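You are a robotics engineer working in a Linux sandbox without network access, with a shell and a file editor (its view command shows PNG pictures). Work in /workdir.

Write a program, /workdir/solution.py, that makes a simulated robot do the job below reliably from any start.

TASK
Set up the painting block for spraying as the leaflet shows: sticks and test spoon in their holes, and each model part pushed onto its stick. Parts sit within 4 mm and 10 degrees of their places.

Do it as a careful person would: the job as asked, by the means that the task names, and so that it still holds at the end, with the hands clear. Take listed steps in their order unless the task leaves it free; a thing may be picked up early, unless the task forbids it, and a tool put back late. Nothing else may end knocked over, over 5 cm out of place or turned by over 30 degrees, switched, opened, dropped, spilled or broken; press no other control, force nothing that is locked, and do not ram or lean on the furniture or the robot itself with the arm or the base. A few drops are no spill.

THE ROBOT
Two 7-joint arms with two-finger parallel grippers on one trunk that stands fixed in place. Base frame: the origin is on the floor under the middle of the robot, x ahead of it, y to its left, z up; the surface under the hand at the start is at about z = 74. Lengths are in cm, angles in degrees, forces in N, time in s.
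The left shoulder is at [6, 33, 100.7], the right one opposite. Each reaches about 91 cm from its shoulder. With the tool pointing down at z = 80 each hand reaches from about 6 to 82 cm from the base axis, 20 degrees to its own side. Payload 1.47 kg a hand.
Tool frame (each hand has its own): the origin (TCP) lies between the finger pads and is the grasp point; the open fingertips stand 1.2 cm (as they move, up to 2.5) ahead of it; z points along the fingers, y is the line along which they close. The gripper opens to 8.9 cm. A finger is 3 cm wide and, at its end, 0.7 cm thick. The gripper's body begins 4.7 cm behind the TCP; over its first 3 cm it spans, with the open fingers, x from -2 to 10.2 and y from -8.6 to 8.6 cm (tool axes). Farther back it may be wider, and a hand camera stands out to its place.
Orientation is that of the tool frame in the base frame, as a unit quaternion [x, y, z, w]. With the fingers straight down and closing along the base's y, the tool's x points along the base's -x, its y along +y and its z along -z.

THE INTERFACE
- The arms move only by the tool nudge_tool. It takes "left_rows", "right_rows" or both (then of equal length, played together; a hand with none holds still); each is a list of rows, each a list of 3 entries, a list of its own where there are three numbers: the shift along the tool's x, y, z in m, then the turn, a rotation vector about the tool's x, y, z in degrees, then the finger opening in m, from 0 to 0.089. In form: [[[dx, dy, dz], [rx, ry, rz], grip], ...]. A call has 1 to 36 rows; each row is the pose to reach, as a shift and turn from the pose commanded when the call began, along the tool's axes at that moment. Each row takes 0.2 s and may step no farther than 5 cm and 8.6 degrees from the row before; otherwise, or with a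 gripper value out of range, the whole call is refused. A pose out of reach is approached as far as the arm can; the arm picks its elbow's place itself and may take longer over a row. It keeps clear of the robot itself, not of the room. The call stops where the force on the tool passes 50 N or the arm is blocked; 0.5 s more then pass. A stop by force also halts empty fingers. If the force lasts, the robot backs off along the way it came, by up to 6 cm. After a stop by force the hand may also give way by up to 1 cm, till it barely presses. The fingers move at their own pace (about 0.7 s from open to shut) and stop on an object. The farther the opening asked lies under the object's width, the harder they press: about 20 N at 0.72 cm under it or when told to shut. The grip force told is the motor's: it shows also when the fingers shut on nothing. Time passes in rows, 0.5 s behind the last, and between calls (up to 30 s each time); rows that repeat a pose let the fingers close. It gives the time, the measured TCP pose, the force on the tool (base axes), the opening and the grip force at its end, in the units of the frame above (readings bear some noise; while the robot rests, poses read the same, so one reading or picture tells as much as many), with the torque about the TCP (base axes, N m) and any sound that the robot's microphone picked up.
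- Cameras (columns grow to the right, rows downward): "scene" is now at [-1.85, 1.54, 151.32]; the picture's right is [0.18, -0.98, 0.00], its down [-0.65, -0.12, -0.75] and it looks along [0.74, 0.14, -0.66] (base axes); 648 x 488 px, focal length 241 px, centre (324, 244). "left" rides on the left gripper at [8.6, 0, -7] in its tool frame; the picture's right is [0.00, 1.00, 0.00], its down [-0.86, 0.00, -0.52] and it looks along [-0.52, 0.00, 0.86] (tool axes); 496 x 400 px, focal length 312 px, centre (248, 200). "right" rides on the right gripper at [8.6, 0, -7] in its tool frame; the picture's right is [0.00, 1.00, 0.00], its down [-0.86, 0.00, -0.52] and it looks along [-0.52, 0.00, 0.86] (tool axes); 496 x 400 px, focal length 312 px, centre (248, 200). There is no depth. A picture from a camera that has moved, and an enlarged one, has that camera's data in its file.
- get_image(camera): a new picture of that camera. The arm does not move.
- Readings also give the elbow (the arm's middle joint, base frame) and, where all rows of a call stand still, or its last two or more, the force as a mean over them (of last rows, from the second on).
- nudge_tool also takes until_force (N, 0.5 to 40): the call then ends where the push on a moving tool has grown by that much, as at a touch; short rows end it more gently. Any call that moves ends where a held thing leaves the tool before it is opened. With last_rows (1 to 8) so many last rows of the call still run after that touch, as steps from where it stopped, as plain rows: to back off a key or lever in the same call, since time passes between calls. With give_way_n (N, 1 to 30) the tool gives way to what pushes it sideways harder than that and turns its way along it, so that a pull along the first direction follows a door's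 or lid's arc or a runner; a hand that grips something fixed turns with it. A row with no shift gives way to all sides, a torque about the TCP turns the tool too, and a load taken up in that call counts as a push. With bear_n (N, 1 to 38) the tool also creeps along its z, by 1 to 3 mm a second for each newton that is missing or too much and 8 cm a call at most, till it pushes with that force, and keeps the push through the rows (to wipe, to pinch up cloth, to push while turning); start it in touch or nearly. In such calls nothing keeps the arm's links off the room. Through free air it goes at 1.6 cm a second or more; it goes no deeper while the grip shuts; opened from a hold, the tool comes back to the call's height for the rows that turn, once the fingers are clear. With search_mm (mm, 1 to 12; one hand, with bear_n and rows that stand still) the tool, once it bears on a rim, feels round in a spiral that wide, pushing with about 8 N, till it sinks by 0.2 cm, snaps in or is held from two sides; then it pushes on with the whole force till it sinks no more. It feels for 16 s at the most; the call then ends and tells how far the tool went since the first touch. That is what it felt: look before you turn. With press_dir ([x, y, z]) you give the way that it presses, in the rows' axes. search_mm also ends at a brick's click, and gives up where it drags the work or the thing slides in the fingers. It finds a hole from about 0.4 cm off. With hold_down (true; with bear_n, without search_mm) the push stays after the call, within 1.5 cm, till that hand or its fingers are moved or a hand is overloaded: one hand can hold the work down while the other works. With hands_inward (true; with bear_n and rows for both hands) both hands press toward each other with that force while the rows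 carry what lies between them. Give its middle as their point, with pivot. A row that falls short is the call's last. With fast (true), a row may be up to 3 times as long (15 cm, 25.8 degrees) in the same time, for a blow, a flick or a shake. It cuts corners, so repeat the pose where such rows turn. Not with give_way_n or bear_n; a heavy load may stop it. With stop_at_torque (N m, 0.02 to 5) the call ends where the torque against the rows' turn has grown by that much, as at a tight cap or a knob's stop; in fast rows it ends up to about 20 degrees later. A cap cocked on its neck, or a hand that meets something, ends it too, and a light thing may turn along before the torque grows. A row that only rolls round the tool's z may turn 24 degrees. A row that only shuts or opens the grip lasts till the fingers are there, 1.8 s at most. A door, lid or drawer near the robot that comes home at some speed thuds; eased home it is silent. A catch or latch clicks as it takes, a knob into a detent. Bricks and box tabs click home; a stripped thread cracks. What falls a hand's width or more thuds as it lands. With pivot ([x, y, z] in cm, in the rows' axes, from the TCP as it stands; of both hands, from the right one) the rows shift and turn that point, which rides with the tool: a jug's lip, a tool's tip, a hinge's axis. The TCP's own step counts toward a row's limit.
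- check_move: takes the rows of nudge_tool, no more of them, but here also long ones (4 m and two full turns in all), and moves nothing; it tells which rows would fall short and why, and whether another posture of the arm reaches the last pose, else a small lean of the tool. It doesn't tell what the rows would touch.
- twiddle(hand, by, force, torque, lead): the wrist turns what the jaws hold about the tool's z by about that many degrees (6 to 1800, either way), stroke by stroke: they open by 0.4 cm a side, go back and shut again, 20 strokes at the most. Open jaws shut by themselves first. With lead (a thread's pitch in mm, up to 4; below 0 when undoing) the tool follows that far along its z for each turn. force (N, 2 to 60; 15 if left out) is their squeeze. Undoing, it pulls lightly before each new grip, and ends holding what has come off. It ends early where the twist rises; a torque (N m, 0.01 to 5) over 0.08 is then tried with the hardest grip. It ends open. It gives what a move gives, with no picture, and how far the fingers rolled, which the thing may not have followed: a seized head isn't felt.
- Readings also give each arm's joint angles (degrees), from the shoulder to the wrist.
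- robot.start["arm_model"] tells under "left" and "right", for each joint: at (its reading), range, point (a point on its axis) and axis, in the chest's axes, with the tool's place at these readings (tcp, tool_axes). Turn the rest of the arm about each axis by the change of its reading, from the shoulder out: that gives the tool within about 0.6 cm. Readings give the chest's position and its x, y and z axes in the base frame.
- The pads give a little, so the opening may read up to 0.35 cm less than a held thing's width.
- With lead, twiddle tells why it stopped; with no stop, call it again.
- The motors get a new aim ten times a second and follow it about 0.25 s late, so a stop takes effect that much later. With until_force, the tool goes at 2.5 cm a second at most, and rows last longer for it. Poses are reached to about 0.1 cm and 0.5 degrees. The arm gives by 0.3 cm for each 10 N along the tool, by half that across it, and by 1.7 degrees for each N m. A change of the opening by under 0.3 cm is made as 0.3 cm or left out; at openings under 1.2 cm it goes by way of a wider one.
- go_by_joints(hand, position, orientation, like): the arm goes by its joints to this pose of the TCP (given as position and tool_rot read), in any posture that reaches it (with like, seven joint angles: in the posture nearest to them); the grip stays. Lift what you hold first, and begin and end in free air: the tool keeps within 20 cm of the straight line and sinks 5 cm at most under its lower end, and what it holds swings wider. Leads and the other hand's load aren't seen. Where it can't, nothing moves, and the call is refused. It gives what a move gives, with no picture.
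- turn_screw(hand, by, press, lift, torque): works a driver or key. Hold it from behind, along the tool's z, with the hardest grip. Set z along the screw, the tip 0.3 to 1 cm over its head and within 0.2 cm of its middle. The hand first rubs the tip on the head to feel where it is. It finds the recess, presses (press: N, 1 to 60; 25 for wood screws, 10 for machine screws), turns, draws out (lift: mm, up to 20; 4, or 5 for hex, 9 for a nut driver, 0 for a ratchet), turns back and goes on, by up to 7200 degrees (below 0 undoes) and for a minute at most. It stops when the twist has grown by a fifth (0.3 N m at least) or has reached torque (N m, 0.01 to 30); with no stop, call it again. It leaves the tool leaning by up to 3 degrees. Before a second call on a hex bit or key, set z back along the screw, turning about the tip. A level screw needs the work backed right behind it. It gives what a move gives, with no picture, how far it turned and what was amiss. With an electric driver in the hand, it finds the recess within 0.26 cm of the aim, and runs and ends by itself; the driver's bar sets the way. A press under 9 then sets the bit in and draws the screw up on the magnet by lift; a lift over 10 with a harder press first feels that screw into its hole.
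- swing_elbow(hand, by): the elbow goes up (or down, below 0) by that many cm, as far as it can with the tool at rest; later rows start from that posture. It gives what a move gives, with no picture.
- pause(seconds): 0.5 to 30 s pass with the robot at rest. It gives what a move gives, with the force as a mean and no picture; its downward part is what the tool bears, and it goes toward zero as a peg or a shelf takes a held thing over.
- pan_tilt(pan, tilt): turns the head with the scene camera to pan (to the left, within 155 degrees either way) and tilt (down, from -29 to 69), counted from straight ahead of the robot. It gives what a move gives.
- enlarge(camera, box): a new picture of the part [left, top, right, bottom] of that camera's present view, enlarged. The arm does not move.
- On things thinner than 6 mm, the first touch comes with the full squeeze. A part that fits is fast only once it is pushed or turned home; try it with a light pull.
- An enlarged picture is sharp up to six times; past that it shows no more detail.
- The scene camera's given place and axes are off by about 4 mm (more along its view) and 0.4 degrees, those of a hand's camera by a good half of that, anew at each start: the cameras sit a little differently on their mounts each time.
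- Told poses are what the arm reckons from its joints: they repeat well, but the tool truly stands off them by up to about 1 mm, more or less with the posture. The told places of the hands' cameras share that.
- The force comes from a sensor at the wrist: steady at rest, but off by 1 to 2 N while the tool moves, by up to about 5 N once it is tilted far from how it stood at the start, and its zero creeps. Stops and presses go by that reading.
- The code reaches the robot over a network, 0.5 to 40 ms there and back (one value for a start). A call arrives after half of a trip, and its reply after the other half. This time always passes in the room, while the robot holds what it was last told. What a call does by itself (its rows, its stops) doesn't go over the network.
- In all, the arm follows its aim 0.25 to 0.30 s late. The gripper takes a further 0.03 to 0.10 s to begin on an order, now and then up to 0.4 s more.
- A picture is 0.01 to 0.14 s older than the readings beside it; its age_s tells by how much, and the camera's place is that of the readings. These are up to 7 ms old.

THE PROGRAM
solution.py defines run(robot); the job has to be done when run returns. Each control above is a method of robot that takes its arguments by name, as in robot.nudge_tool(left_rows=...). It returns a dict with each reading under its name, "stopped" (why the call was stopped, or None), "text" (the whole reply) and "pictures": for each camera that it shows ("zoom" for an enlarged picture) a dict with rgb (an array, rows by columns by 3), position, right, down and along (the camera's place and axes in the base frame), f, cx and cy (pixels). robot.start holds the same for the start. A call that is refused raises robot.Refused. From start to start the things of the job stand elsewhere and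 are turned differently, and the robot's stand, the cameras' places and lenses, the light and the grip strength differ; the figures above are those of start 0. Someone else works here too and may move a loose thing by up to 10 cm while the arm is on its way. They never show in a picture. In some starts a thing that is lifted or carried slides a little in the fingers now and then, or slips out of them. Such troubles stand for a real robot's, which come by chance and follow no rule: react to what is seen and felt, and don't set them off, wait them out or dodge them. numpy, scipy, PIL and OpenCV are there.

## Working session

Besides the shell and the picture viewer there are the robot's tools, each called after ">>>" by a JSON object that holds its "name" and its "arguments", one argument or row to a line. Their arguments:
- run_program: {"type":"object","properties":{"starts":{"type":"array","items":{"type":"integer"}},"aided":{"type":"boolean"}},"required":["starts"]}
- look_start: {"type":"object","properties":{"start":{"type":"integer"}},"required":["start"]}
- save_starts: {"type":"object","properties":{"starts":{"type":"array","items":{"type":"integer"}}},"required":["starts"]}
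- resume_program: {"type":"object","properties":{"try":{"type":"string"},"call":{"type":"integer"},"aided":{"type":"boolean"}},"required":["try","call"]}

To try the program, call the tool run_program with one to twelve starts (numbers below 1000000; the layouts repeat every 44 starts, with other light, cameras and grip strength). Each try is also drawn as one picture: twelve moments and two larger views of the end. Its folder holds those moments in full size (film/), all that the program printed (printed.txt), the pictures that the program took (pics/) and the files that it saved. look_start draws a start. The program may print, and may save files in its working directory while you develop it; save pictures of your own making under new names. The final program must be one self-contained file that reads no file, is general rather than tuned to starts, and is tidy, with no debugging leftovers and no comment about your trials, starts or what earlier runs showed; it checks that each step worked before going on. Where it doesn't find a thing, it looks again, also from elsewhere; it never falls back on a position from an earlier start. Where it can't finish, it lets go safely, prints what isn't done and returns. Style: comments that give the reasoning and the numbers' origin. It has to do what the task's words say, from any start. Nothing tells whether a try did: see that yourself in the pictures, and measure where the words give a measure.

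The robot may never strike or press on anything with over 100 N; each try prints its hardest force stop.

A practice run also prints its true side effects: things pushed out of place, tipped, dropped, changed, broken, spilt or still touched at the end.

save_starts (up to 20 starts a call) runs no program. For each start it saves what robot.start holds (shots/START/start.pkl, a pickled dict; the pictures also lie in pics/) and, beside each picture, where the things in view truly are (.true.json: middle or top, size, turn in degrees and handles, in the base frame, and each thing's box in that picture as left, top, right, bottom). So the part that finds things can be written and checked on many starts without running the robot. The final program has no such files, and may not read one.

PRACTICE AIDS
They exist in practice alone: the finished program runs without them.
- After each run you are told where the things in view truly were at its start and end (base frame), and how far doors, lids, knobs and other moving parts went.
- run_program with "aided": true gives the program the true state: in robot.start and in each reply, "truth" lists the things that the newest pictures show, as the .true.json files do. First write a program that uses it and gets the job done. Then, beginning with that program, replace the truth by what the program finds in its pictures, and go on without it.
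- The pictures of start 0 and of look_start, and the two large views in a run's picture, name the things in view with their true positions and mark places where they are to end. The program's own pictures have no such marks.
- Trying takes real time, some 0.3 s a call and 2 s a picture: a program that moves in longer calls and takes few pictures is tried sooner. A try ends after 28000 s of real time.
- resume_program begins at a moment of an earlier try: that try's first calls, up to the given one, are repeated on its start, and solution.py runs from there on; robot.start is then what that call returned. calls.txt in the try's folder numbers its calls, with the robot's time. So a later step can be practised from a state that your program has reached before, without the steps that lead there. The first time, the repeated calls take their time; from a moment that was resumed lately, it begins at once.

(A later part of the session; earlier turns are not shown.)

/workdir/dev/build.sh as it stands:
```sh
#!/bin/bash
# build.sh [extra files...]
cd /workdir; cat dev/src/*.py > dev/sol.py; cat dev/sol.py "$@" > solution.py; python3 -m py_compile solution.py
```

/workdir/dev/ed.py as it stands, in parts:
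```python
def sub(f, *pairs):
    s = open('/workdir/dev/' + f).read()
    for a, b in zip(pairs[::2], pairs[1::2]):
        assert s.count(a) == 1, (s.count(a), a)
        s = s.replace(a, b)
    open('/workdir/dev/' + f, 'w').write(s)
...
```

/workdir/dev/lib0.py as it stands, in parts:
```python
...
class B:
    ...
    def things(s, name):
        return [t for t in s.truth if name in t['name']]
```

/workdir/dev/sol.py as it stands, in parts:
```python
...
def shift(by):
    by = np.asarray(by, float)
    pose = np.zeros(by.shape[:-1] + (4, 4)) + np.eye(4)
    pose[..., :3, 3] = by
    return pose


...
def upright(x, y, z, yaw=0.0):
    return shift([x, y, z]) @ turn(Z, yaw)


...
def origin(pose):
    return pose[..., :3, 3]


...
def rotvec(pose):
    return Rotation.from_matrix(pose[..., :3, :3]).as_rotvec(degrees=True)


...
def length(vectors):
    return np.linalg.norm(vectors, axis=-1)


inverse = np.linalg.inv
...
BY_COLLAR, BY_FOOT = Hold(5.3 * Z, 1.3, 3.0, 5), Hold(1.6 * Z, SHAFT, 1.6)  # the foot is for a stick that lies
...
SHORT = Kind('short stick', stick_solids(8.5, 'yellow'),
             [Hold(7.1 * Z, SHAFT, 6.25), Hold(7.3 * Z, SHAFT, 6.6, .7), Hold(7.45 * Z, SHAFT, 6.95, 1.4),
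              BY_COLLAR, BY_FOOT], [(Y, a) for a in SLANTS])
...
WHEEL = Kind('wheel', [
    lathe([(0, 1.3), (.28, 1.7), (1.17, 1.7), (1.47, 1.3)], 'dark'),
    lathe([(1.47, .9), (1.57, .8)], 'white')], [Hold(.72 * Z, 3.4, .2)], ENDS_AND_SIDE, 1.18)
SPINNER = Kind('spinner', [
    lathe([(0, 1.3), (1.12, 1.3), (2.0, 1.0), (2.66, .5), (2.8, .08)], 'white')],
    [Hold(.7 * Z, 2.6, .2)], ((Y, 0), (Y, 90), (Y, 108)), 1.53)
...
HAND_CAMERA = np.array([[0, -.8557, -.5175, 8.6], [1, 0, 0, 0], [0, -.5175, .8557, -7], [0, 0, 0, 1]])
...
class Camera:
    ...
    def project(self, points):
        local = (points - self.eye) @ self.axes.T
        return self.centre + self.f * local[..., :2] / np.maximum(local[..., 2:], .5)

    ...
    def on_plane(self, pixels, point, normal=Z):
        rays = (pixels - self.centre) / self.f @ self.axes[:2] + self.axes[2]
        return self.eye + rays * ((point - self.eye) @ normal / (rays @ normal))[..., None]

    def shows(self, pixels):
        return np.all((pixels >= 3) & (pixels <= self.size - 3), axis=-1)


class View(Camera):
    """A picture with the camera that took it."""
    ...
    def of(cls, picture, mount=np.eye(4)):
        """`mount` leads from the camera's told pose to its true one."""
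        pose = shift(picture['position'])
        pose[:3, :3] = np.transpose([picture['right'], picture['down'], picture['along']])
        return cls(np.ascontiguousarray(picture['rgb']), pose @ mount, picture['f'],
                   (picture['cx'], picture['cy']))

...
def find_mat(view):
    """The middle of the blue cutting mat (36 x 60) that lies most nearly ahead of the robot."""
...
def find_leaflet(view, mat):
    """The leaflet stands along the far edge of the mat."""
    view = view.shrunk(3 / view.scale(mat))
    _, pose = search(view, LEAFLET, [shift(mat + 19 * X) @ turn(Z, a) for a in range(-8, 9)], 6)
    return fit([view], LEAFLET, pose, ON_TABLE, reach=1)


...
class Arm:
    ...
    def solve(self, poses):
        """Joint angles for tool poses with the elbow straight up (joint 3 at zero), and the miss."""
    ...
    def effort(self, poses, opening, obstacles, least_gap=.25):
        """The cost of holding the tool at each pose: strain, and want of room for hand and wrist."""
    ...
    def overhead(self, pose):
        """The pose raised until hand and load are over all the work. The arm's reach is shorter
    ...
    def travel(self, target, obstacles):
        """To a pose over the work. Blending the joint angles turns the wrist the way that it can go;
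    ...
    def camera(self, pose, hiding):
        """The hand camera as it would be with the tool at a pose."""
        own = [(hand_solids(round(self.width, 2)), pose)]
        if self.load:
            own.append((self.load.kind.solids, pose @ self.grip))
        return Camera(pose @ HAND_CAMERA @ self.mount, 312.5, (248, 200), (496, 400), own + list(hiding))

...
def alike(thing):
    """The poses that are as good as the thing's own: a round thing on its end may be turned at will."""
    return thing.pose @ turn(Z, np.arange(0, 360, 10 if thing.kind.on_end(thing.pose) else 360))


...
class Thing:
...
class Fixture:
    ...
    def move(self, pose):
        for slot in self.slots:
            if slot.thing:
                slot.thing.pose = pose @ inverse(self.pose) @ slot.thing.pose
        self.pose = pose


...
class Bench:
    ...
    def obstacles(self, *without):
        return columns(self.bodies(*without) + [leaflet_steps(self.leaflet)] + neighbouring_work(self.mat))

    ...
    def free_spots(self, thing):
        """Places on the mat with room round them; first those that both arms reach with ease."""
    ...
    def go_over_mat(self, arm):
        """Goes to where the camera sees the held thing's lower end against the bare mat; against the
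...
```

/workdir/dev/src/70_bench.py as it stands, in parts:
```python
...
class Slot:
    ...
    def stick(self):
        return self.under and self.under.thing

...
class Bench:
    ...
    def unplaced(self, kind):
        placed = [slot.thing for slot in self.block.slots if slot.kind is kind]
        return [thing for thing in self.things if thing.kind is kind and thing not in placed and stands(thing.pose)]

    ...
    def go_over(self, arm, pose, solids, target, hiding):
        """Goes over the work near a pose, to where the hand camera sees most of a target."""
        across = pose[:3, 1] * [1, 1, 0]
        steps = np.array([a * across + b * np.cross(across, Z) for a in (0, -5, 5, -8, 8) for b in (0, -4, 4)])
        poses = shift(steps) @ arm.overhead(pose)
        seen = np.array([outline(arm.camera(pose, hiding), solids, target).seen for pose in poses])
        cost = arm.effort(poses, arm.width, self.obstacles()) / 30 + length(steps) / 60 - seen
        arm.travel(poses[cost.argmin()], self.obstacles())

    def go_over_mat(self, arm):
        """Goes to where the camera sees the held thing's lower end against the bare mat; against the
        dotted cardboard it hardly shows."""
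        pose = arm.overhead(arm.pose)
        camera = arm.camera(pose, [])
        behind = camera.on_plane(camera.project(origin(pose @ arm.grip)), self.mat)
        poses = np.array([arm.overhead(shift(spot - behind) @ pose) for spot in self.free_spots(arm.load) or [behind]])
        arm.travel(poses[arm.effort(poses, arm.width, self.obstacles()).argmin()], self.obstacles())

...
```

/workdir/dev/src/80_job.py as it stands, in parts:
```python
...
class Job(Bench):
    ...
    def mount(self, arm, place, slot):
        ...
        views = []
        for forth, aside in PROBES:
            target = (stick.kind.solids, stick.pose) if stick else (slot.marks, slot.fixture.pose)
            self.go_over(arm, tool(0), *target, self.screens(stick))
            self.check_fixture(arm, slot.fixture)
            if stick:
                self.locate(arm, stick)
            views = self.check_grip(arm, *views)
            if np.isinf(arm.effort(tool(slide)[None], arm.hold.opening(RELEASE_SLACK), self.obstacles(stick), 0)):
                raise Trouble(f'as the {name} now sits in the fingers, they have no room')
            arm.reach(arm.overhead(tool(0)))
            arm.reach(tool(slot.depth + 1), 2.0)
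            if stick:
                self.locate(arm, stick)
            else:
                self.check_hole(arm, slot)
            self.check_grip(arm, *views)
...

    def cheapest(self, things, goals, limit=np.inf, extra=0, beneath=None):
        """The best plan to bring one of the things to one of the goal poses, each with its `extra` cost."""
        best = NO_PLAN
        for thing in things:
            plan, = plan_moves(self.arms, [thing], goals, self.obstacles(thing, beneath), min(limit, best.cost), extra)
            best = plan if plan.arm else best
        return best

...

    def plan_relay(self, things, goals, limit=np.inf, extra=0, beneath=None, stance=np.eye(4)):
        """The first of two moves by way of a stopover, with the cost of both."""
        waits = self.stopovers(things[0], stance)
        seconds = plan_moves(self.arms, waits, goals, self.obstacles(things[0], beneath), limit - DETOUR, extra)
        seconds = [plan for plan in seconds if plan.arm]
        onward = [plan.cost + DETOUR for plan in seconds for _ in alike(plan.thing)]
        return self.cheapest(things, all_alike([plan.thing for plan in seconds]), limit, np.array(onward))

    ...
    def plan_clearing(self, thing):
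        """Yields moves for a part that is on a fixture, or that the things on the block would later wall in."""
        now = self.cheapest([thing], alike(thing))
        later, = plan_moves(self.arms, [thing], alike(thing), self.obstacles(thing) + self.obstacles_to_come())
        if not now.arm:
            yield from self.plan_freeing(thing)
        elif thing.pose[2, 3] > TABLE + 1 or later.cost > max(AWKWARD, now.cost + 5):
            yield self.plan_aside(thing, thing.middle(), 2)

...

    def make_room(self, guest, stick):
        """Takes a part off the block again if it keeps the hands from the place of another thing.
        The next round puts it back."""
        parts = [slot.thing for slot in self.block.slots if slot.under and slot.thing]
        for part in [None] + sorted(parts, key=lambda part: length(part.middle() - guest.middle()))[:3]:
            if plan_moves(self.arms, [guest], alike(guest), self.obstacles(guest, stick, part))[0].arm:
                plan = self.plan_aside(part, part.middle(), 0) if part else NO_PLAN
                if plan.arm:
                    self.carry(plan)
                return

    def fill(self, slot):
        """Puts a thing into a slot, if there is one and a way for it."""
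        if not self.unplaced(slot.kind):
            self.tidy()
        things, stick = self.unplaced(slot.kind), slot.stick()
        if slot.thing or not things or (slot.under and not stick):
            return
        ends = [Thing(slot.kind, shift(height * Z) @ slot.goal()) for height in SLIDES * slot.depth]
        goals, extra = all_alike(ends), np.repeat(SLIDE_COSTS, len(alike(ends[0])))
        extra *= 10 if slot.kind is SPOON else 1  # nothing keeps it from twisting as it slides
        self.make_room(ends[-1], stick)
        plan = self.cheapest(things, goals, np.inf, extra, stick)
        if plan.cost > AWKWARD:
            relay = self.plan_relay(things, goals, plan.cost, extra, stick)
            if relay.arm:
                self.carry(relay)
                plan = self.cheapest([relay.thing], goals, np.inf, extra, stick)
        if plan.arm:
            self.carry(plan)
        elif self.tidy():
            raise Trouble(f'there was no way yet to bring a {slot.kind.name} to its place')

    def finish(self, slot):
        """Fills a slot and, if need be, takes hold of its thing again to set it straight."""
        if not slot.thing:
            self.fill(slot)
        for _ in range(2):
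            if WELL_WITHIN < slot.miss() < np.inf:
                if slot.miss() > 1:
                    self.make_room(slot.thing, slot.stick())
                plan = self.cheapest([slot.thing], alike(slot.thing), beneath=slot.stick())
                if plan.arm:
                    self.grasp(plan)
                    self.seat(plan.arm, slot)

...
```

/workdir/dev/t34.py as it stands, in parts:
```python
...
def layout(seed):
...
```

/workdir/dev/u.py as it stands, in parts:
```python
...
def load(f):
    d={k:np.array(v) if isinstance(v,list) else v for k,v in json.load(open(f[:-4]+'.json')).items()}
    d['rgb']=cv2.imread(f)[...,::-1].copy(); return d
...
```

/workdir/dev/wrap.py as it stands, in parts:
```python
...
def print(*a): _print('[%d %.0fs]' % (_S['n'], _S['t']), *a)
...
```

```bash
cd /workdir/dev; export OMP_NUM_THREADS=1; cat > t40.py <<'E'
from t34 import *
import json
from PIL import Image
D='../runs/027_start29/pics/'
def view(n):
    c=json.load(open(D+n+'.json')); c['rgb']=np.array(Image.open(D+n+'.png').convert('RGB')); return View.of(c)
j=layout(0); full=view('039_scene'); j.mat=find_mat(full); j.leaflet=find_leaflet(full,j.mat); print(j.mat,origin(j.leaflet))
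j.block.move(upright(54.6,12.8,74,90)); j.stand.move(upright(56.6,33.7,74,-90.5)); j.things=j.things[4:7]
j.things+=[Thing(k,upright(x,y,74,0)) for k,x,y in ((WHEEL,53.8,-20.8),(WHEEL,60.9,-4.5),(SPINNER,57.2,-14.7),(SPINNER,48,-7))]
arm=j.arms[1]
def play(poses,until_force=None):
    P=np.array([arm.pose,*poses]); st=np.array([inverse(a)@b for a,b in zip(P,P[1:])])
    print('  steps',length(origin(st)),length(rotvec(st))); raise StopIteration
arm.play=play
for n in (432,444,457):
    v=view(f'{n}_zoom')
    arm.pose=shift(2.5*Z)@v.pose@inverse(HAND_CAMERA); arm.width=1.2; arm.opening=0
    arm.load=Thing(SHORT,None); arm.hold=BY_COLLAR
    tip=v.on_plane(np.array([250,41.]),np.array([0,0,74+2.6+1]))+2.5*Z; arm.grip=inverse(arm.pose)@shift(tip)
    pose=arm.overhead(arm.pose); cam=arm.camera(pose,[])
    behind=cam.on_plane(cam.project(origin(pose@arm.grip)),j.mat)
    poses=np.array([arm.overhead(shift(s-behind)@pose) for s in j.free_spots(arm.load)])
    print(n,tip,'behind',behind,'effort',arm.effort(poses,1.2,j.obstacles()),'IK miss',arm.solve(poses)[1], origin(poses))
    arm.pose=pose
    try: j.go_over_mat(arm)
    except StopIteration: pass
E
python3 t40.py
```

```text
[60.3 10.6 74. ] [82.39 11.49 74.  ]
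432 [61.11 35.89 80.1 ] behind [ 49.88 102.07  74.  ] effort [inf inf inf inf] IK miss [48.99 40.34 49.42 35.48] [[ 58.53 -82.21  95.56]
 [ 79.53 -66.21  95.56]
 [ 76.53 -79.21  95.56]
 [ 79.53 -59.21  95.56]]
  steps [ 4.37  4.45  4.22  4.28  4.34  4.4   4.45  4.18  4.22  4.26  4.3   4.33  4.36  4.39  4.42  4.45  4.47  3.2  54.25  0.  ] [ 4.26  4.21  3.89  3.85  3.81  3.77  3.73  3.44  3.41  3.38  3.36  3.34  3.32  3.31  3.3   3.29  3.28  2.27 58.81  0.  ]
444 [57.24 34.65 80.1 ] behind [ 21.52 -24.77  74.  ] effort [inf inf inf inf] IK miss [14.74 31.6  27.14 32.96] [[ 83.78  44.99  95.66]
 [104.78  60.99  95.66]
 [101.78  47.99  95.66]
 [104.78  67.99  95.66]]
  steps [ 4.49  4.44  4.17 15.73  0.  ] [ 7.27  7.45  5.51 20.23  0.  ]
457 [57.33 34.67 80.1 ] behind [ 22.27 -24.11  74.  ] effort [inf inf inf inf] IK miss [13.98 30.81 26.33 32.18] [[ 83.    44.29  95.67]
 [104.    60.29  95.67]
 [101.    47.29  95.67]
 [104.    67.29  95.67]]
  steps [ 4.47  4.5   3.89 14.95  0.  ] [ 6.81  7.2   4.91 18.92  0.  ]
```

```bash
cd /workdir; sed -n 215,378p dev/src/70_bench.py; sed -n 450,460p dev/src/70_bench.py; grep -n "argmin\|argmax" dev/src/[5678]*.py | cut -c1-150
```

```text
    def tour(self, arm, point, stops=3, distances=VIEWING):
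        """Takes the open hand to viewpoints that differ in place and turn, and yields at each."""
        self.take_turn(arm)
        poses, cost = arm.viewpoints(point, distances, self.obstacles())
        eyes = origin(poses @ HAND_CAMERA)
        cost += 12 * covered(point, eyes, self.screens(*self.fixtures))
        arm.opening = WIDE
        for _ in range(min(stops, len(poses))):
            best = cost.argmin()
            arm.travel(poses[best], self.obstacles())
            yield
            cost += 6 * ramp(length(rotvec(inverse(poses[best]) @ poses)), 120, 0)
            cost += 6 * ramp(length(eyes - eyes[best]), 20, 0)

    def find_fixtures(self):
        """Finds mat, leaflet, block and stand with the head camera; returns the view of the mat."""
        for pan, tilt in ((10, 50), (25, 42), (-5, 56)):
            self.robot.pan_tilt(pan=pan, tilt=tilt)
            whole = self.head_view()
            mat = find_mat(whole)
            if mat is None:
                continue
            close = self.head_view(whole, mat + 2 * X + 2 * Z, 62)
            (block_score, block), (stand_score, stand) = find_block(close, mat), find_stand(close, mat)
            if min(block_score, stand_score) > SEEN:
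                self.mat, self.leaflet = mat, find_leaflet(whole, mat)
                self.block.move(block)
                self.stand.move(stand)
                return close
        raise Trouble('the block and the stand of sticks are not to be seen')

    def calibrate(self, arm):
        """Looks at the block with the hand turned three ways, to learn how its camera really sits."""
        shots = [(arm.look([]), arm.pose) for _ in self.tour(arm, origin(self.block.pose) + BLOCK_TOP * Z)]
        if not shots:
            raise Trouble(f'the {arm.side} hand cannot get a look at the block')
        correction, block = find_mount(shots, self.block.pose)
        views = [view.moved(view.pose @ correction @ inverse(view.pose)) for view, _ in shots]
        if min(score(view, BLOCK, block) for view in views) < SEEN:
            raise Trouble(f'the {arm.side} hand\'s pictures of the block do not agree')
        arm.mount = arm.mount @ correction
        self.block.move(block)

    def prepare(self):
        """Learns the cameras' errors and where everything stands."""
        for arm in self.arms:
            arm.park()
        close = self.find_fixtures()
        as_seen = self.block.pose
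        for arm in self.arms:
            self.calibrate(arm)
        # The hands have found the block to a mm, and that shows how far off the head camera is.
        first = np.append(close.axes @ (origin(as_seen) - origin(self.block.pose)), np.zeros(3))
        scenes = [(close, BLOCK, lambda state: as_told(close, state) @ self.block.pose)]
        self.head_mount = self.head_mount @ inverse(motion(adjust(scenes, first, (.4, .4, .8, .4, .4, .4), .5)))
        self.take_turn(None)
        self.first_view = view = self.find_fixtures().behind(self.screens())
        spots = [spot for spot in odd_spots(view, self.surface()) if spot[2] < TABLE + 1]
        found = [(value, Thing(kind, pose)) for kind in PARTS
                 for value, pose in find_loose(view, spots, kind, kind.stances[:1])]
        for value, thing in sorted(found, key=lambda item: -item[0]):
            if value > .6 and self.missing(thing.kind) and self.is_new(thing):
                self.things.append(thing)

    def is_new(self, thing):
        """Whether it is clear of all known things; only a part may have a stick's shaft inside it."""
        return all(solid.gap(apply(inverse(other.pose), thing.bulk())) > .3
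                   for other in self.things for solid in other.kind.solids[:1 if thing.kind in PARTS else 2])

    def survey(self):
        """Checks with the head camera that the fixtures and the loose things are where they were."""
        view = self.mat_view()
        for fixture in self.fixtures:
            value, pose = refind(view.behind(self.screens(fixture)), fixture.solids, fixture.pose, 1)
            if value < SEEN:
                value, pose = refind(view, fixture.solids, fixture.pose, 11, 45)
            if value > SEEN:
                fixture.move(pose)
        for thing in self.loose():
            if not self.measure([view], thing):
                self.forget(thing)

    def overviews(self):
        """Yields views with an earlier one to compare them to, if any: the head's view of the bench,
        first for what has changed, then a hand's view of each sixth of it."""
        view = self.mat_view()
        yield view, self.first_view
        yield view, None
        for x, y in ((12, 0), (12, 23), (-10, 23), (-10, 0), (-10, -22), (14, -22)):
            point = self.mat + [x, y, 0]
            arm = self.observer(point)
            for _ in self.tour(arm, point, 1, VIEWING[1:]):
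                yield arm.look([]), None

    def guesses(self, view, spots, kind):
        """Where a view suggests a kind of thing, the likeliest first. Only parts can stand outside a slot."""
        found = find_loose(view, spots, kind, kind.flat_stances[kind not in PARTS:])
        found += find_loose(view, [origin(slot.ideal()) for slot in self.open_slots(kind)], kind, kind.stances[:1])
        # Any straight edge passes for a shaft, so the bulk has to show by itself.
        return [Thing(kind, pose) for value, pose in sorted(found, key=lambda item: -item[0])
                if value > SEEN and score(view, kind.solids[:1], pose) > .15]

    def seek(self):
        """Looks everywhere for whatever is missing."""
        def wanted():
            return [kind for kind in KINDS if self.missing(kind) and self.vain_searches[kind] < 2]

        views, tried = self.overviews(), []
        while wanted():
            view, earlier = next(views, (None, None))
            if view is None:
                self.vain_searches.update(wanted())
                break
            view = view.behind(self.screens())
            spots = odd_spots(view, self.surface(), earlier)
            for kind in wanted():
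                patience = self.missing(kind) + 1
                for guess in self.guesses(view, spots, kind):
                    fresh = all(length(guess.bulk() - other.bulk()) > 3 for other in tried if other.kind is kind)
                    if patience and self.missing(kind) and fresh and self.is_new(guess):
                        tried.append(guess)
                        patience -= 1
                        self.examine(guess)

    # Looking closely

    def examine(self, guess):
        """Finds out from three sides whether a thing is about where it is guessed to be, and how it lies."""
        kind, point = guess.kind, guess.bulk()
        arm = self.observer(point)
        # Known things are hidden with a margin, or the fit might settle on one of them.
        hiding = self.screens(*self.things) + [(thing.kind.shrouds, thing.pose) for thing in self.things]
        views = [arm.look(hiding, point, kind.size + 9) for _ in self.tour(arm, point)]
        if len(views) < 3:
            return
        thing = Thing(kind, find_fallen(views, kind, point))
        seen = np.median([score(view, kind.solids, thing.pose) for view in views]) > SEEN
        sunken = kind.lowest(thing.pose) < TABLE - .5 or thing.bulk()[2] < TABLE + self.heights(thing.bulk()) - .5
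        if seen and not sunken and self.is_new(thing):
            self.things.append(thing)
            slot = self.slot_at(kind, thing.pose)
            if slot:
                slot.thing = thing
            for level in () if slot else TABLE + np.array([0, STAND_TOP, BLOCK_TOP]):
                if abs(kind.lowest(thing.pose) - level) < .5:
                    thing.pose = kind.settled(thing.pose, level)

    def check_fixture(self, arm, fixture):
        """Measures a fixture in the arm's present posture, so that the arm's own error drops out."""
        plain = arm.look([])
        view = plain.behind(self.screens(fixture))
        level = shift((TABLE - fixture.pose[2, 3]) * Z) @ fixture.pose
        value, pose = refind(view, fixture.solids, level, .8)
        if value > SEEN:
            fixture.move(pose)
        elif in_sight(outline(view, fixture.solids, level)) > .9:
            raise Trouble(f'the {fixture.name} is no longer where it was')
        return plain

    def check_hole(self, arm, slot):
        fixture = slot.fixture
        view = arm.look(self.screens(fixture), apply(fixture.pose, slot.marks[0].middle), 6)
        pose = fit([view], slot.marks, fixture.pose, (.08, .08, 0, 0, 0, 0), reach=.2)

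    def inspect(self):
        """Measures from three sides how everything sits on the block."""
        point = origin(self.block.pose) + 8 * Z
        arm = self.observer(point)
        views = [self.check_fixture(arm, self.block).moved(inverse(self.block.pose)) for _ in self.tour(arm, point)]
        views = [view.moved(self.block.pose) for view in views]
        topped = [slot.under for slot in self.block.slots if slot.thing]
        for slot in self.block.slots:
            if slot.thing and slot not in topped and not self.measure(views, slot.thing):
                self.forget(slot.thing)
dev/src/50_arm.py:178:        return poses[np.argmin(self.strain(*self.solve(poses)) + leans / 3)]
dev/src/60_plan.py:124:                grip, source, slack = np.unravel_index(own.argmin(), own.shape)
dev/src/60_plan.py:125:                pick, place = np.array([alike(thing)[source], goals[placing[grip].argmin()]]) @ inverse(held[grip])
dev/src/60_plan.py:152:                best = Plan(cost.min(), arm, thing, None, 0, tools[cost.argmin()], shift(way) @ tools[cost.argmin()])
dev/src/70_bench.py:177:            spots.append(points[worth.argmax()])
dev/src/70_bench.py:224:            best = cost.argmin()
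dev/src/70_bench.py:440:        arm.travel(poses[cost.argmin()], self.obstacles())
dev/src/70_bench.py:449:        arm.travel(poses[arm.effort(poses, arm.width, self.obstacles()).argmin()], self.obstacles())
dev/src/80_job.py:247:            options = [(line[gain.argmax()], -2 * gain.max()) for line, gain in zip(ways, gains) if gain.max() > .5]
dev/src/80_job.py:325:                return self.deliver(arm, goals[cost.argmin()] @ inverse(arm.grip))
```

```bash
cd /workdir/dev; export OMP_NUM_THREADS=1; (python3 t34.py $(seq 100 111) > a_old.txt &  python3 t34.py $(seq 112 123) > b_old.txt; wait); cat a_old.txt b_old.txt | cut -c1-200
```

```text
Still running in the background as job /tmp/bash_jobs.1000/d2e661ae4247 (pid 10654).
```

```bash
cd /workdir/dev; cat a_old.txt b_old.txt | cut -c1-200; ps aux | grep t34 | head
```

```text
100 blk [68. 15.] 29 RELAY-wh@0:5l-40 RELAY-dr@0:10r-10 RELAY-co@0:9r-32 RELAY-sp@0:9r-5 | t108 
101 blk [72.  9.] 145 RELAY-dr@0:5r-40 sh1:9l-32h1^1.5 sh2:8l-26h2^1.5 sp1:9l-20^0.8 | | t149 
102 blk [61. 17.] 14 | t47 
103 blk [59.  3.] 58 | t69 
104 blk [64. 22.] 0 RELAY-co@0:10r-48 | t73 
105 blk [73. 18.] -85 | t89 
106 blk [72.  2.] 69 RELAY-co@0:13r-48 dr2:10r-20h3 RELAY-te2:26l-0 te1:20l32h7 sh2:6r-15h2^0.8 sh3:10l-15h1^0.8 sh4:7l-20h2^0.8 RELAY-wh@0:13r-32 | t349 
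107 blk [62. 10.] 176 RELAY-wh@0:15r-56 | t98 
108 blk [65. 14.] 142 RELAY-dr@0:5l-40 RELAY-dr@0:5r-5 RELAY-sp@0:16r-48 | t159 
112 blk [67. 25.] 95 | t95 
113 blk [64.  1.] -127 | t65 
114 blk [72.  3.] 5 RELAY-dr@0:7r-5 co2:10r-48 RELAY-te1:51l-5 te1:45l-40h2^0.8 sh3:14r-56h2 RELAY-sh1:10l-5 | t145 
115 blk [64. 15.] -32 | t64 
116 blk [65. 17.] 17 wh2:9r-56 | t65 
117 blk [69. -2.] 137 DRAG[ -6.  -10.4]:14l-40 RELAY-dr@0:7r-40 sh4:25l10 sh1:21r-20h2^0.8 sh2:9l-26h2^1.5 | t352 
118 blk [65. 23.] 154 RELAY-co@0:2l-26 RELAY-co@0:1l-20 | t132 
119 blk [65. 17.] -174 RELAY-sp@0:7r-26 RELAY-sp@0:11r-40 | t111 
120 blk [71. -0.] -110 RELAY-dr@0:4r24 te1:9l-20 | t107 
agent    10990  0.0  0.0   4320  2644 ?        S    00:47   0:00 grep t34
```

```bash
kill -- -$(cat /tmp/bash_jobs.1000/d2e661ae4247/pid); cd /workdir/dev; cp -r src src_v1; python3 - <<'E'
from ed import *
sub('src/80_job.py',
 "self.obstacles(stick), 0)):", "self.obstacles(), 0)):",
 "def cheapest(self, things, goals, limit=np.inf, extra=0, beneath=None):", "def cheapest(self, things, goals, limit=np.inf, extra=0):",
 "self.obstacles(thing, beneath)", "self.obstacles(thing)",
 "extra=0, beneath=None, stance", "extra=0, stance",
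 "self.obstacles(things[0], beneath)", "self.obstacles(things[0])",
 "def make_room(self, guest, stick):", "def make_room(self, guest):",
 "self.obstacles(guest, stick, part)", "self.obstacles(guest, part)",
 """        things, stick = self.unplaced(slot.kind), slot.stick()
        if slot.thing or not things or (slot.under and not stick):""",
 """        things = self.unplaced(slot.kind)
        if slot.thing or not things or (slot.under and not slot.stick()):""",
 "self.make_room(ends[-1], stick)", "self.make_room(ends[-1])",
 "self.cheapest(things, goals, np.inf, extra, stick)", "self.cheapest(things, goals, extra=extra)",
 "self.plan_relay(things, goals, plan.cost, extra, stick)", "self.plan_relay(things, goals, plan.cost, extra)",
 "self.cheapest([relay.thing], goals, np.inf, extra, stick)", "self.cheapest([relay.thing], goals, extra=extra)",
 "self.make_room(slot.thing, slot.stick())", "self.make_room(slot.thing)",
 "alike(slot.thing), beneath=slot.stick())", "alike(slot.thing))")
sub('src/70_bench.py',
 '''dotted cardboard it hardly shows."""''', '''dotted cardboard it hardly shows. If no such place is within reach, the hand only rises."""''',
 """        arm.travel(poses[arm.effort(poses, arm.width, self.obstacles()).argmin()], self.obstacles())
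""", """        cost = arm.effort(poses, arm.width, self.obstacles())
        arm.travel(poses[cost.argmin()] if np.isfinite(cost).any() else pose, self.obstacles())
""")
E
./build.sh dev/wrap.py; export OMP_NUM_THREADS=1; (nohup python3 t34.py $(seq 100 108) > a_new.txt 2>&1 &  nohup python3 t34.py $(seq 112 120) > b_new.txt 2>&1 &) ; cat sm.sh rg.sh
```

```text
#!/bin/bash
# sm.sh run : troubles only
grep -vE '^\[[0-9]+ [0-9]+s\]   (locate|grip|fixture|hole|touch|inspect)|mount (right|left)|TRUE|survey|^ *$' /workdir/runs/$1/printed.txt | grep -vE '>> nudge_tool (stopped: )?.*(touch|push).*F' | grep -vE 'PICK.*lean [0-9] .*cost [0-8]\..*block|heard: thud F' | sed -e 's/array//; s/  */ /g' | cut -c1-${2:-200}
#!/bin/bash
awk -v a=$2 -v b=$3 '{n=substr($1,2)+0; if(n>=a&&n<=b) print}' /workdir/runs/$1/printed.txt | grep -v "TRUE\|survey" | sed 's/  */ /g' | cut -c1-${4:-170}
```

>>> {"name": "run_program", "arguments": {
  "starts": [29,1,18,12],
  "aided": true
}}

```text
start 29: the program ran to its end; ended at 981 s after 542 calls; force stops 0; side effects: none; picture: runs/029_start29/film.png
truly, at the start (base frame, cm): painting block middle [54.6, 12.8, 75.8], turned 90.0 degrees; short painting stick middle [52.3, 37.9, 78.8], turned -90.0 degrees; model wheel middle [53.8, -20.8, 74.7], turned -168.0 degrees; short painting stick middle [52.2, 33.7, 78.9], turned -90.0 degrees; model spinner middle [64.8, 17.6, 75.4], turned -165.0 degrees; short painting stick middle [52.2, 29.4, 78.9], turned -90.0 degrees; model wheel middle [60.9, -4.5, 74.7], turned -75.0 degrees; short painting stick middle [56.6, 37.9, 78.9], turned -90.0 degrees; model spinner middle [57.2, -14.7, 75.4], turned -117.0 degrees; tall painting stick middle [56.4, 29.2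, 80.8], turned -90.0 degrees; primed drop tank middle [49.0, -8.7, 75.1], turned -65.0 degrees; tall painting stick middle [60.8, 37.8, 80.8], turned -90.0 degrees; round cowling middle [44.8, 10.3, 75.1], turned 141.0 degrees; tall painting stick middle [60.8, 33.5, 80.8], turned -90.0 degrees; primed drop tank middle [68.4, 4.1, 75.1], turned -117.0 degrees; tall painting stick middle [60.7, 29.2, 80.8], turned -90.0 degrees
truly, at the end (base frame, cm): painting block middle [54.6, 12.8, 75.8], turned 90.0 degrees; short painting stick middle [57.5, 20.2, 79.0], turned -169.0 degrees; model wheel middle [57.5, 14.3, 82.8], turned -78.0 degrees; short painting stick middle [57.5, 14.4, 79.0], turned -31.0 degrees; model spinner middle [57.5, 8.6, 83.2], turned -146.0 degrees; short painting stick middle [57.6, 8.6, 79.0], turned -178.0 degrees; model wheel middle [57.5, 2.7, 82.8], turned 20.0 degrees; short painting stick middle [57.6, 2.8, 79.0], turned -49.0 degrees; model spinner middle [57.4, 20.1, 83.2], turned -139.0 degrees; tall painting stick middle [51.7, 14.4, 81.0], turned 91.0 degrees; primed drop tank middle [51.8, 14.3, 86.9], turned -179.0 degrees; tall painting stick middle [51.4, 20.3, 81.0], turned -161.0 degrees; round cowling middle [51.3, 20.3, 86.9], turned -113.0 degrees; tall painting stick middle [51.8, 2.7, 81.0], turned 87.0 degrees; primed drop tank middle [51.9, 2.6, 86.9], turned -180.0 degrees; tall painting stick middle [51.6, 8.6, 81.0], turned -161.0 degrees
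                                                                                                                                                                                                                                                                                                                                                                                                                                                                                                                                                                                                                                                                                                                                                                                                                                                                                                                                                                                                                                                                                                                                                                                                                                                                                                                                                                                                                                                                                                                                                                                                                                                                                                                                                                                                                                                                                                                                                                                                                                                                                                                                                                                                                                                                                                                                                                                                                                                                                                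                                                              
real 1694 cpu 286 calls 542 pics 174

start 1: the program ran to its end; ended at 980 s after 582 calls; force stops 0; side effects: none; picture: runs/029_start1/film.png
truly, at the start (base frame, cm): painting block middle [63.6, 11.0, 75.8], turned -167.0 degrees; short painting stick middle [44.8, 40.6, 78.8], turned -81.0 degrees; model wheel middle [51.0, 24.2, 74.7], turned 49.0 degrees; short painting stick middle [45.4, 36.4, 78.9], turned -81.0 degrees; model spinner middle [45.6, 6.0, 75.4], turned -84.0 degrees; short painting stick middle [46.1, 32.2, 78.9], turned -81.0 degrees; model wheel middle [45.4, -12.4, 74.7], turned -25.0 degrees; short painting stick middle [49.0, 41.3, 78.9], turned -81.0 degrees; model spinner middle [51.7, -1.4, 75.4], turned 141.0 degrees; tall painting stick middle [50.3, 32.7, 80.8], turned -81.0 degrees; primed drop tank middle [81.0, -13.1, 75.1], turned -95.0 degrees; tall painting stick middle [53.3, 41.8, 80.8], turned -81.0 degrees; round cowling middle [70.6, -4.2, 75.1], turned 52.0 degrees; tall painting stick middle [53.9, 37.6, 80.8], turned -81.0 degrees; primed drop tank middle [71.8, -12.3, 75.1], turned -41.0 degrees; tall painting stick middle [54.5, 33.3, 80.8], turned -81.0 degrees
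truly, at the end (base frame, cm): painting block middle [63.6, 11.0, 75.8], turned -167.0 degrees; short painting stick middle [55.6, 12.3, 79.0], turned 126.0 degrees; model wheel middle [72.5, 16.0, 82.8], turned 84.0 degrees; short painting stick middle [66.9, 14.9, 79.0], turned -73.0 degrees; model spinner middle [55.5, 12.3, 83.2], turned 146.0 degrees; short painting stick middle [72.6, 16.1, 79.0], turned 138.0 degrees; model wheel middle [61.2, 13.5, 82.8], turned 28.0 degrees; short painting stick middle [61.3, 13.6, 79.0], turned 57.0 degrees; model spinner middle [66.8, 15.0, 83.2], turned 3.0 degrees; tall painting stick middle [57.0, 6.3, 81.0], turned -169.0 degrees; primed drop tank middle [62.5, 7.7, 86.9], turned -77.0 degrees; tall painting stick middle [74.0, 10.5, 81.0], turned 120.0 degrees; round cowling middle [56.9, 6.2, 86.9], turned 65.0 degrees; tall painting stick middle [68.4, 9.0, 81.0], turned -165.0 degrees; primed drop tank middle [74.1, 10.5, 86.9], turned -77.0 degrees; tall painting stick middle [62.6, 7.8, 81.0], turned -62.0 degrees
                                                                                                                                                                                                                                                                                                                                                                                                                                                                                                                                                                                                                                                                                                                                                                                                                                                                                                                                                                                                                                                                                                                                                                                                                                                                                                                                                              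                                                                                                                                                                                                                                                                                                                                                                                                                                                                                                                                                                                                                                                                                                                                                                                                                                                                                                                                                                                                                                                                                                                                                                                                
real 1728 cpu 283 calls 582 pics 188

start 18: the program ran to its end; ended at 1098 s after 591 calls; force stops 0; side effects: none; picture: runs/029_start18/film.png
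truly, at the start (base frame, cm): painting block middle [61.2, 12.1, 75.8], turned 5.0 degrees; short painting stick middle [59.6, 31.1, 78.8], turned -83.0 degrees; model wheel middle [72.5, -17.5, 74.7], turned 137.0 degrees; short painting stick middle [60.1, 26.9, 78.9], turned -83.0 degrees; model spinner middle [52.9, -17.3, 75.4], turned 115.0 degrees; short painting stick middle [60.6, 22.6, 78.9], turned -83.0 degrees; model wheel middle [65.8, -9.3, 74.7], turned 177.0 degrees; short painting stick middle [63.9, 31.6, 78.9], turned -83.0 degrees; model spinner middle [70.9, -5.0, 75.4], turned -83.0 degrees; tall painting stick middle [64.9, 23.0, 80.8], turned -83.0 degrees; primed drop tank middle [51.5, -1.4, 75.1], turned -133.0 degrees; tall painting stick middle [68.1, 32.0, 80.8], turned -83.0 degrees; round cowling middle [43.2, 11.1, 75.1], turned 83.0 degrees; tall painting stick middle [68.6, 27.8, 80.8], turned -83.0 degrees; primed drop tank middle [63.9, -0.8, 75.1], turned 112.0 degrees; tall painting stick middle [69.1, 23.5, 80.8], turned -83.0 degrees
truly, at the end (base frame, cm): painting block middle [61.2, 12.1, 75.8], turned 5.0 degrees; short painting stick middle [57.2, 8.6, 79.0], turned -66.0 degrees; model wheel middle [63.1, 9.2, 82.8], turned -58.0 degrees; short painting stick middle [63.1, 9.2, 79.0], turned 99.0 degrees; model spinner middle [57.1, 8.5, 83.2], turned -63.0 degrees; short painting stick middle [68.8, 9.7, 79.0], turned 107.0 degrees; model wheel middle [51.4, 8.3, 82.8], turned -78.0 degrees; short painting stick middle [51.5, 8.2, 79.0], turned -133.0 degrees; model spinner middle [68.7, 9.6, 83.2], turned 36.0 degrees; tall painting stick middle [62.5, 15.1, 81.0], turned 58.0 degrees; primed drop tank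 middle [50.9, 14.0, 86.9], turned 95.0 degrees; tall painting stick middle [68.3, 15.8, 81.0], turned 160.0 degrees; round cowling middle [57.0, 15.0, 86.9], turned -112.0 degrees; tall painting stick middle [50.9, 14.0, 81.0], turned -123.0 degrees; primed drop tank middle [62.5, 15.0, 86.9], turned 95.0 degrees; tall painting stick middle [56.9, 14.8, 81.0], turned 169.0 degrees
                                                                                                                                                                                                                                                                                                                                                                                                                                                                                                                                                                                                                                                                                                                                                                                                                                                                                                                                                                                                                                                                                                                                                                                                                                                                                                                                                                                                                                                                                                                                                                                                                                                                                                                                                                                                                                                                                                                                                                                                                                                                                               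                                                                                                                                                                                                                                                                                                                                                                                                                                                               
real 1869 cpu 323 calls 591 pics 187

start 12: the program ran to its end; ended at 869 s after 484 calls; force stops 0; side effects: none; picture: runs/029_start12/film.png
truly, at the start (base frame, cm): painting block middle [55.3, 11.6, 75.8], turned 66.0 degrees; short painting stick middle [54.4, 37.6, 78.8], turned -89.0 degrees; model wheel middle [76.3, -12.7, 74.7], turned -20.0 degrees; short painting stick middle [54.5, 33.3, 78.9], turned -89.0 degrees; model spinner middle [46.3, -10.2, 75.4], turned -94.0 degrees; short painting stick middle [54.6, 29.0, 78.9], turned -89.0 degrees; model wheel middle [41.5, 5.6, 74.7], turned -95.0 degrees; short painting stick middle [58.7, 37.7, 78.9], turned -89.0 degrees; model spinner middle [71.9, -3.3, 75.4], turned -105.0 degrees; tall painting stick middle [58.8, 29.0, 80.8], turned -89.0 degrees; primed drop tank middle [54.1, -9.6, 75.1], turned 69.0 degrees; tall painting stick middle [62.9, 37.7, 80.8], turned -89.0 degrees; round cowling middle [49.1, -20.5, 75.1], turned 167.0 degrees; tall painting stick middle [63.0, 33.4, 80.8], turned -89.0 degrees; primed drop tank middle [66.4, -12.0, 75.1], turned 23.0 degrees; tall painting stick middle [63.1, 29.1, 80.8], turned -89.0 degrees
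truly, at the end (base frame, cm): painting block middle [55.3, 11.6, 75.8], turned 66.0 degrees; short painting stick middle [61.0, 17.3, 79.0], turned 169.0 degrees; model wheel middle [54.0, 1.5, 82.8], turned -52.0 degrees; short painting stick middle [58.6, 11.9, 79.0], turned -51.0 degrees; model spinner middle [56.5, 6.5, 83.2], turned -48.0 degrees; short painting stick middle [56.4, 6.5, 79.0], turned 159.0 degrees; model wheel middle [58.6, 12.0, 82.8], turned 54.0 degrees; short painting stick middle [54.0, 1.4, 79.0], turned -73.0 degrees; model spinner middle [61.0, 17.3, 83.2], turned 108.0 degrees; tall painting stick middle [53.3, 14.2, 81.0], turned 69.0 degrees; primed drop tank middle [48.6, 3.5, 86.9], turned 156.0 degrees; tall painting stick middle [55.4, 19.5, 81.0], turned 176.0 degrees; round cowling middle [50.8, 8.9, 86.9], turned -69.0 degrees; tall painting stick middle [48.6, 3.6, 81.0], turned 63.0 degrees; primed drop tank middle [53.3, 14.1, 86.9], turned 156.0 degrees; tall painting stick middle [50.8, 8.9, 81.0], turned 176.0 degrees
                                                                                                                                                                                                                                                                                                                                                                                                                                                                                                                                                                                                                                                                                                                                                                                                                                                                                                                                                                                                                                                                                                                                                                                                                                                                                                                                                                  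                                                                                                                                                                                                                                                                                                                                                                                                                                                                                                                                                                                                                                                                                                                                                                                                                                                                                                                                                                                                                                                                                                                                                                                            
real 1507 cpu 228 calls 484 pics 149
```

```bash
cd /workdir/dev; ./build.sh; for s in 29 1 18 12; do echo "== $s"; ./sm.sh 029_start$s; grep "inspect" ../runs/029_start$s/printed.txt | tail -9 | sed 's/  */ /g' | cut -c1-150; done; echo; cat a_new.txt b_new.txt | cut -c1-200
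```

```text
== 29
[31 70s] SEEK spinner
[42 145s] EXAMINE spinner [80.4 31.66 75.3 ] -> [80.76 32.16 73.94] up [-0.99 0. -0.16] ['0.55', '0.31', '0.31'] err [15.96 14.56 -1.46] tilt 99.1/0
[51 168s] EXAMINE spinner [64.64 17.61 75.4 ] -> [64.68 17.63 75.28] up [-0. 0. 1.] ['0.81', '0.59', '0.74'] err [-0.12 0.03 -0.12] tilt 0.0/0
[506 899s] PICK cowling [51.37 8.43 85.78] lean 2 left cost 0.0 tilt 2 w 3.8 -> ('TABLE', ([51.37, 8.43, 85.78]), 2) cpu 266
[520 929s] PICK cowling [51.41 19.89 85.75] lean 2 left cost 0.1 tilt -3 w 3.8 -> ('TABLE', ([51.41, 19.89, 85.75]), 2) cpu 269
[542 981s] Everything is in its place.
real 1694 cpu 286 calls 542 pics 174
[540 963s] inspect drop tank True 0.73 err [-0.15 0.08 -0.1 ] tilt 3.4/4 yaw 0.5 off [ 0.22 -0.19 -0.02] 0.3 miss 0.73
[540 963s] inspect cowling True 0.84 err [ 0.19 -11.52 0.02] tilt 0.9/1 off [-0.03 0.11 0.01] miss 0.29
[540 963s] inspect drop tank True 0.75 err [-0.1 0.11 -0.09] tilt 3.7/4 yaw -0.6 off [ 0.2 -0.06 -0.01] 0.2 miss 0.52
[540 963s] inspect cowling True 0.79 err [0.01 0.02 0.03] tilt 1.1/1 off [-0.18 0.05 0.02] miss 0.46
[540 963s] inspect test spoon True 0.70 off [-0.04 -0.11 -0.02] -2.2 miss 0.30
[540 963s] inspect wheel True 0.81 err [-0.11 0.1 0.05] tilt 0.5/2 off [-0.14 -0.08 -0.01] miss 0.41
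[540 963s] inspect spinner True 0.79 err [-0.11 0.14 -0.04] tilt 0.3/1 off [-0.12 0.05 -0.01] miss 0.34
[540 963s] inspect wheel True 0.84 err [-0.13 0.05 0.06] tilt 0.5/1 off [-0.13 -0.14 -0. ] miss 0.48
[540 963s] inspect spinner True 0.55 err [-0.09 0.01 -0.03] tilt 2.0/2 off [-0.18 -0.17 0.01] miss 0.63
== 1
[192 339s] PICK drop tank [ 80.69 -13.01 74. ] lean 0 right cost 18.3 tilt -15 w 2.3 -> ('block', 'drop tank 2') cpu 118
[232 408s] PICK drop tank [62.59 7.91 85.74] lean 5 right cost 3.3 tilt -5 w 2.3 -> ('TABLE', ([62.59, 7.91, 85.74]), 5) cpu 134
[245 424s] PICK drop tank [62.41 7.76 85.71] lean 3 right cost 1.8 tilt -13 w 2.3 -> ('TABLE', ([62.41, 7.76, 85.71]), 3) cpu 138
[521 869s] PICK drop tank [73.58 10.56 85.73] lean 4 left cost 7.2 tilt -11 w 7.7 -> ('TABLE', ([73.58, 10.56, 85.73]), 4) cpu 257
[534 900s] PICK cowling [68.18 9.33 85.8 ] lean 1 left cost 0.1 tilt -4 w 3.8 -> ('TABLE', ([68.18, 9.33, 85.8 ]), 1) cpu 261
[547 915s] PICK drop tank [62.86 7.38 85.77] lean 1 left cost 2.6 tilt -1 w 2.3 -> ('TABLE', ([62.86, 7.38, 85.77]), 1) cpu 264
[560 931s] PICK cowling [57.01 6.73 85.81] lean 1 left cost 0.2 tilt -0 w 3.8 -> ('TABLE', ([57.01, 6.73, 85.81]), 1) cpu 268
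[582 980s] Everything is in its place.
real 1728 cpu 283 calls 582 pics 188
[580 964s] inspect drop tank True 0.74 err [-0.14 0.19 -0.08] tilt 1.6/3 yaw 0.5 off [ 0.03 0.27 -0.01] 0.7 miss 0.68
[580 964s] inspect cowling True 0.80 err [11.56 2.9 0.06] tilt 2.1/1 off [ 0.18 -0.03 0.04] miss 0.48
[580 964s] inspect drop tank True 0.72 err [-0.09 0.17 -0.03] tilt 3.5/4 yaw -0.7 off [-0.21 0.03 0.04] -0.6 miss 0.55
[580 964s] inspect cowling True 0.80 err [0.02 0.18 0.08] tilt 1.2/1 off [-0.05 -0.17 0.06] miss 0.47
[580 964s] inspect test spoon True 0.74 off [ 0.15 -0.05 0.03] 0.4 miss 0.41
[580 964s] inspect wheel True 0.76 err [-0.07 0.06 0.07] tilt 1.0/2 off [-0.17 -0.2 -0. ] miss 0.66
[580 964s] inspect spinner True 0.67 err [-0.03 0.14 0.03] tilt 1.7/2 off [-0.17 0.16 0.06] miss 0.61
[580 964s] inspect wheel True 0.78 err [-0.11 0.13 0.1 ] tilt 0.0/2 off [-0.2 -0.06 0.03] miss 0.52
[580 964s] inspect spinner True 0.79 err [0.02 0.11 0.02] tilt 0.9/1 off [-0.11 0.01 0.05] miss 0.31
== 18
[30 69s] SEEK cowling
[40 146s] EXAMINE cowling [43.05 11.14 75.9 ] -> [43.32 11.14 75.25] up [ 0. -0. 1.] ['0.80', '0.72', '0.77'] err [0.12 0.04 0.15] tilt 0.0/0
[516 934s] PICK cowling [56.79 14.95 85.84] lean 2 left cost 0.1 tilt -1 w 3.8 -> ('TABLE', ([56.79, 14.95, 85.84]), 2) cpu 281
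[529 964s] PICK cowling [57.02 15.06 85.83] lean 2 left cost 0.1 tilt 1 w 3.8 -> ('TABLE', ([57.02, 15.06, 85.83]), 2) cpu 285
[552 1004s] PICK cowling [56.86 14.98 85.84] lean 1 left cost 0.1 tilt -1 w 3.8 -> ('TABLE', ([56.86, 14.98, 85.84]), 1) cpu 303
[565 1035s] PICK cowling [57.08 15.05 85.84] lean 2 left cost 0.1 tilt 1 w 3.8 -> ('TABLE', ([57.08, 15.05, 85.84]), 2) cpu 308
[591 1098s] Everything is in its place.
real 1869 cpu 323 calls 591 pics 187
[588 1076s] inspect drop tank True 0.76 err [ 0.12 -0.02 -0.05] tilt 4.3/4 yaw 0.2 off [-0.12 -0.23 -0.01] -0.1 miss 0.65
[588 1076s] inspect cowling True 0.79 err [0.14 0.04 0.09] tilt 2.0/2 off [0.23 0.3 0.03] miss 0.94
[588 1076s] inspect drop tank True 0.75 err [0.16 0.05 0.01] tilt 4.3/4 yaw 0.6 off [-0.03 -0.23 0.05] 0.3 miss 0.60
[588 1076s] inspect cowling True 0.80 err [11.45 0.97 0.15] tilt 0.5/2 off [-0.01 0.16 0.1 ] miss 0.47
[588 1076s] inspect test spoon True 0.65 off [-0.01 0.02 0.05] -1.6 miss 0.16
[588 1076s] inspect wheel True 0.78 err [ 0.16 -0.01 0.1 ] tilt 1.8/1 off [-0.13 0.06 -0. ] miss 0.37
[588 1076s] inspect spinner True 0.81 err [0.22 0.06 0.01] tilt 1.6/2 off [-0.15 -0.2 0.01] miss 0.64
[588 1076s] inspect wheel True 0.83 err [0.22 0.08 0.12] tilt 1.0/0 off [ 0.08 -0.02 0.02] miss 0.20
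[588 1076s] inspect spinner True 0.55 err [0.21 0.09 0.05] tilt 1.0/2 off [-0.1 -0.14 0.05] miss 0.46
== 12
[484 869s] Everything is in its place.
real 1507 cpu 228 calls 484 pics 149
[482 854s] inspect drop tank True 0.81 err [ 0.25 0.1 -0.05] tilt 3.7/4 yaw 0.5 off [ 0.14 -0.18 0.03] -0.0 miss 0.58
[482 854s] inspect cowling True 0.84 err [0.15 0.13 0.04] tilt 1.2/1 off [-0.07 -0.07 0.03] miss 0.26
[482 854s] inspect drop tank True 0.77 err [ 0.16 0.12 -0.05] tilt 4.0/4 yaw 0.7 off [ 0.12 -0.2 0.02] 0.2 miss 0.59
[482 854s] inspect cowling True 0.82 err [ 4.65 10.69 0.05] tilt 1.4/1 off [-0.2 -0.15 0.04] miss 0.63
[482 854s] inspect test spoon True 0.70 off [-0.04 -0.02 -0.01] -0.6 miss 0.11
[482 854s] inspect wheel True 0.81 err [0.16 0.12 0.07] tilt 1.9/2 off [-0.07 0.24 0.01] miss 0.63
[482 854s] inspect spinner True 0.82 err [ 0.14 0.13 -0. ] tilt 1.0/1 off [ 0.1 -0.08 0.04] miss 0.34
[482 854s] inspect wheel True 0.85 err [0.09 0.17 0.09] tilt 1.6/2 off [-0.15 0.15 0.02] miss 0.53
[482 854s] inspect spinner True 0.55 err [0.17 0.15 0.01] tilt 0.6/1 off [0.02 0.1 0.05] miss 0.29

100 blk [68. 15.] 29 RELAY-wh@0:5l-40 RELAY-dr@0:10r-10 RELAY-co@0:9r-32 RELAY-sp@0:9r-5 | t208 
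101 blk [72.  9.] 145 RELAY-dr@0:5r-40 sh1:9l-32h1^1.5 sh2:8l-26h2^1.5 sp1:9l-20^0.8 | | t290 
102 blk [61. 17.] 14 | t95 
103 blk [59.  3.] 58 | t93 
104 blk [64. 22.] 0 RELAY-co@0:10r-48 | t103 
105 blk [73. 18.] -85 | t129 
106 blk [72.  2.] 69 RELAY-co@0:13r-48 dr2:10r-20h3 RELAY-te2:26l-0 te1:20l32h7 sh2:6r-15h2^0.8 sh3:10l-15h1^0.8 sh4:7l-20h2^0.8 RELAY-wh@0:13r-32 | t309 
107 blk [62. 10.] 176 RELAY-wh@0:15r-56 | t79 
108 blk [65. 14.] 142 RELAY-dr@0:5l-40 RELAY-dr@0:5r-5 RELAY-sp@0:16r-48 | t139 
112 blk [67. 25.] 95 | t129 
113 blk [64.  1.] -127 | t214 
114 blk [72.  3.] 5 RELAY-dr@0:7r-5 co2:10r-48 RELAY-te1:51l-5 te1:45l-40h2^0.8 sh3:14r-56h2 RELAY-sh1:10l-5 | t277 
115 blk [64. 15.] -32 | t89 
116 blk [65. 17.] 17 wh2:9r-56 | t105 
117 blk [69. -2.] 137 DRAG[ -6.  -10.4]:14l-40 RELAY-dr@0:7r-40 sh4:25l10 sh1:21r-20h2^0.8 sh2:9l-26h2^1.5 | t357 
118 blk [65. 23.] 154 RELAY-co@0:2l-26 RELAY-co@0:1l-20 | t109 
119 blk [65. 17.] -174 RELAY-sp@0:7r-26 RELAY-sp@0:11r-40 | t91 
120 blk [71. -0.] -110 RELAY-dr@0:4r24 te1:9l-20 | t91 
```

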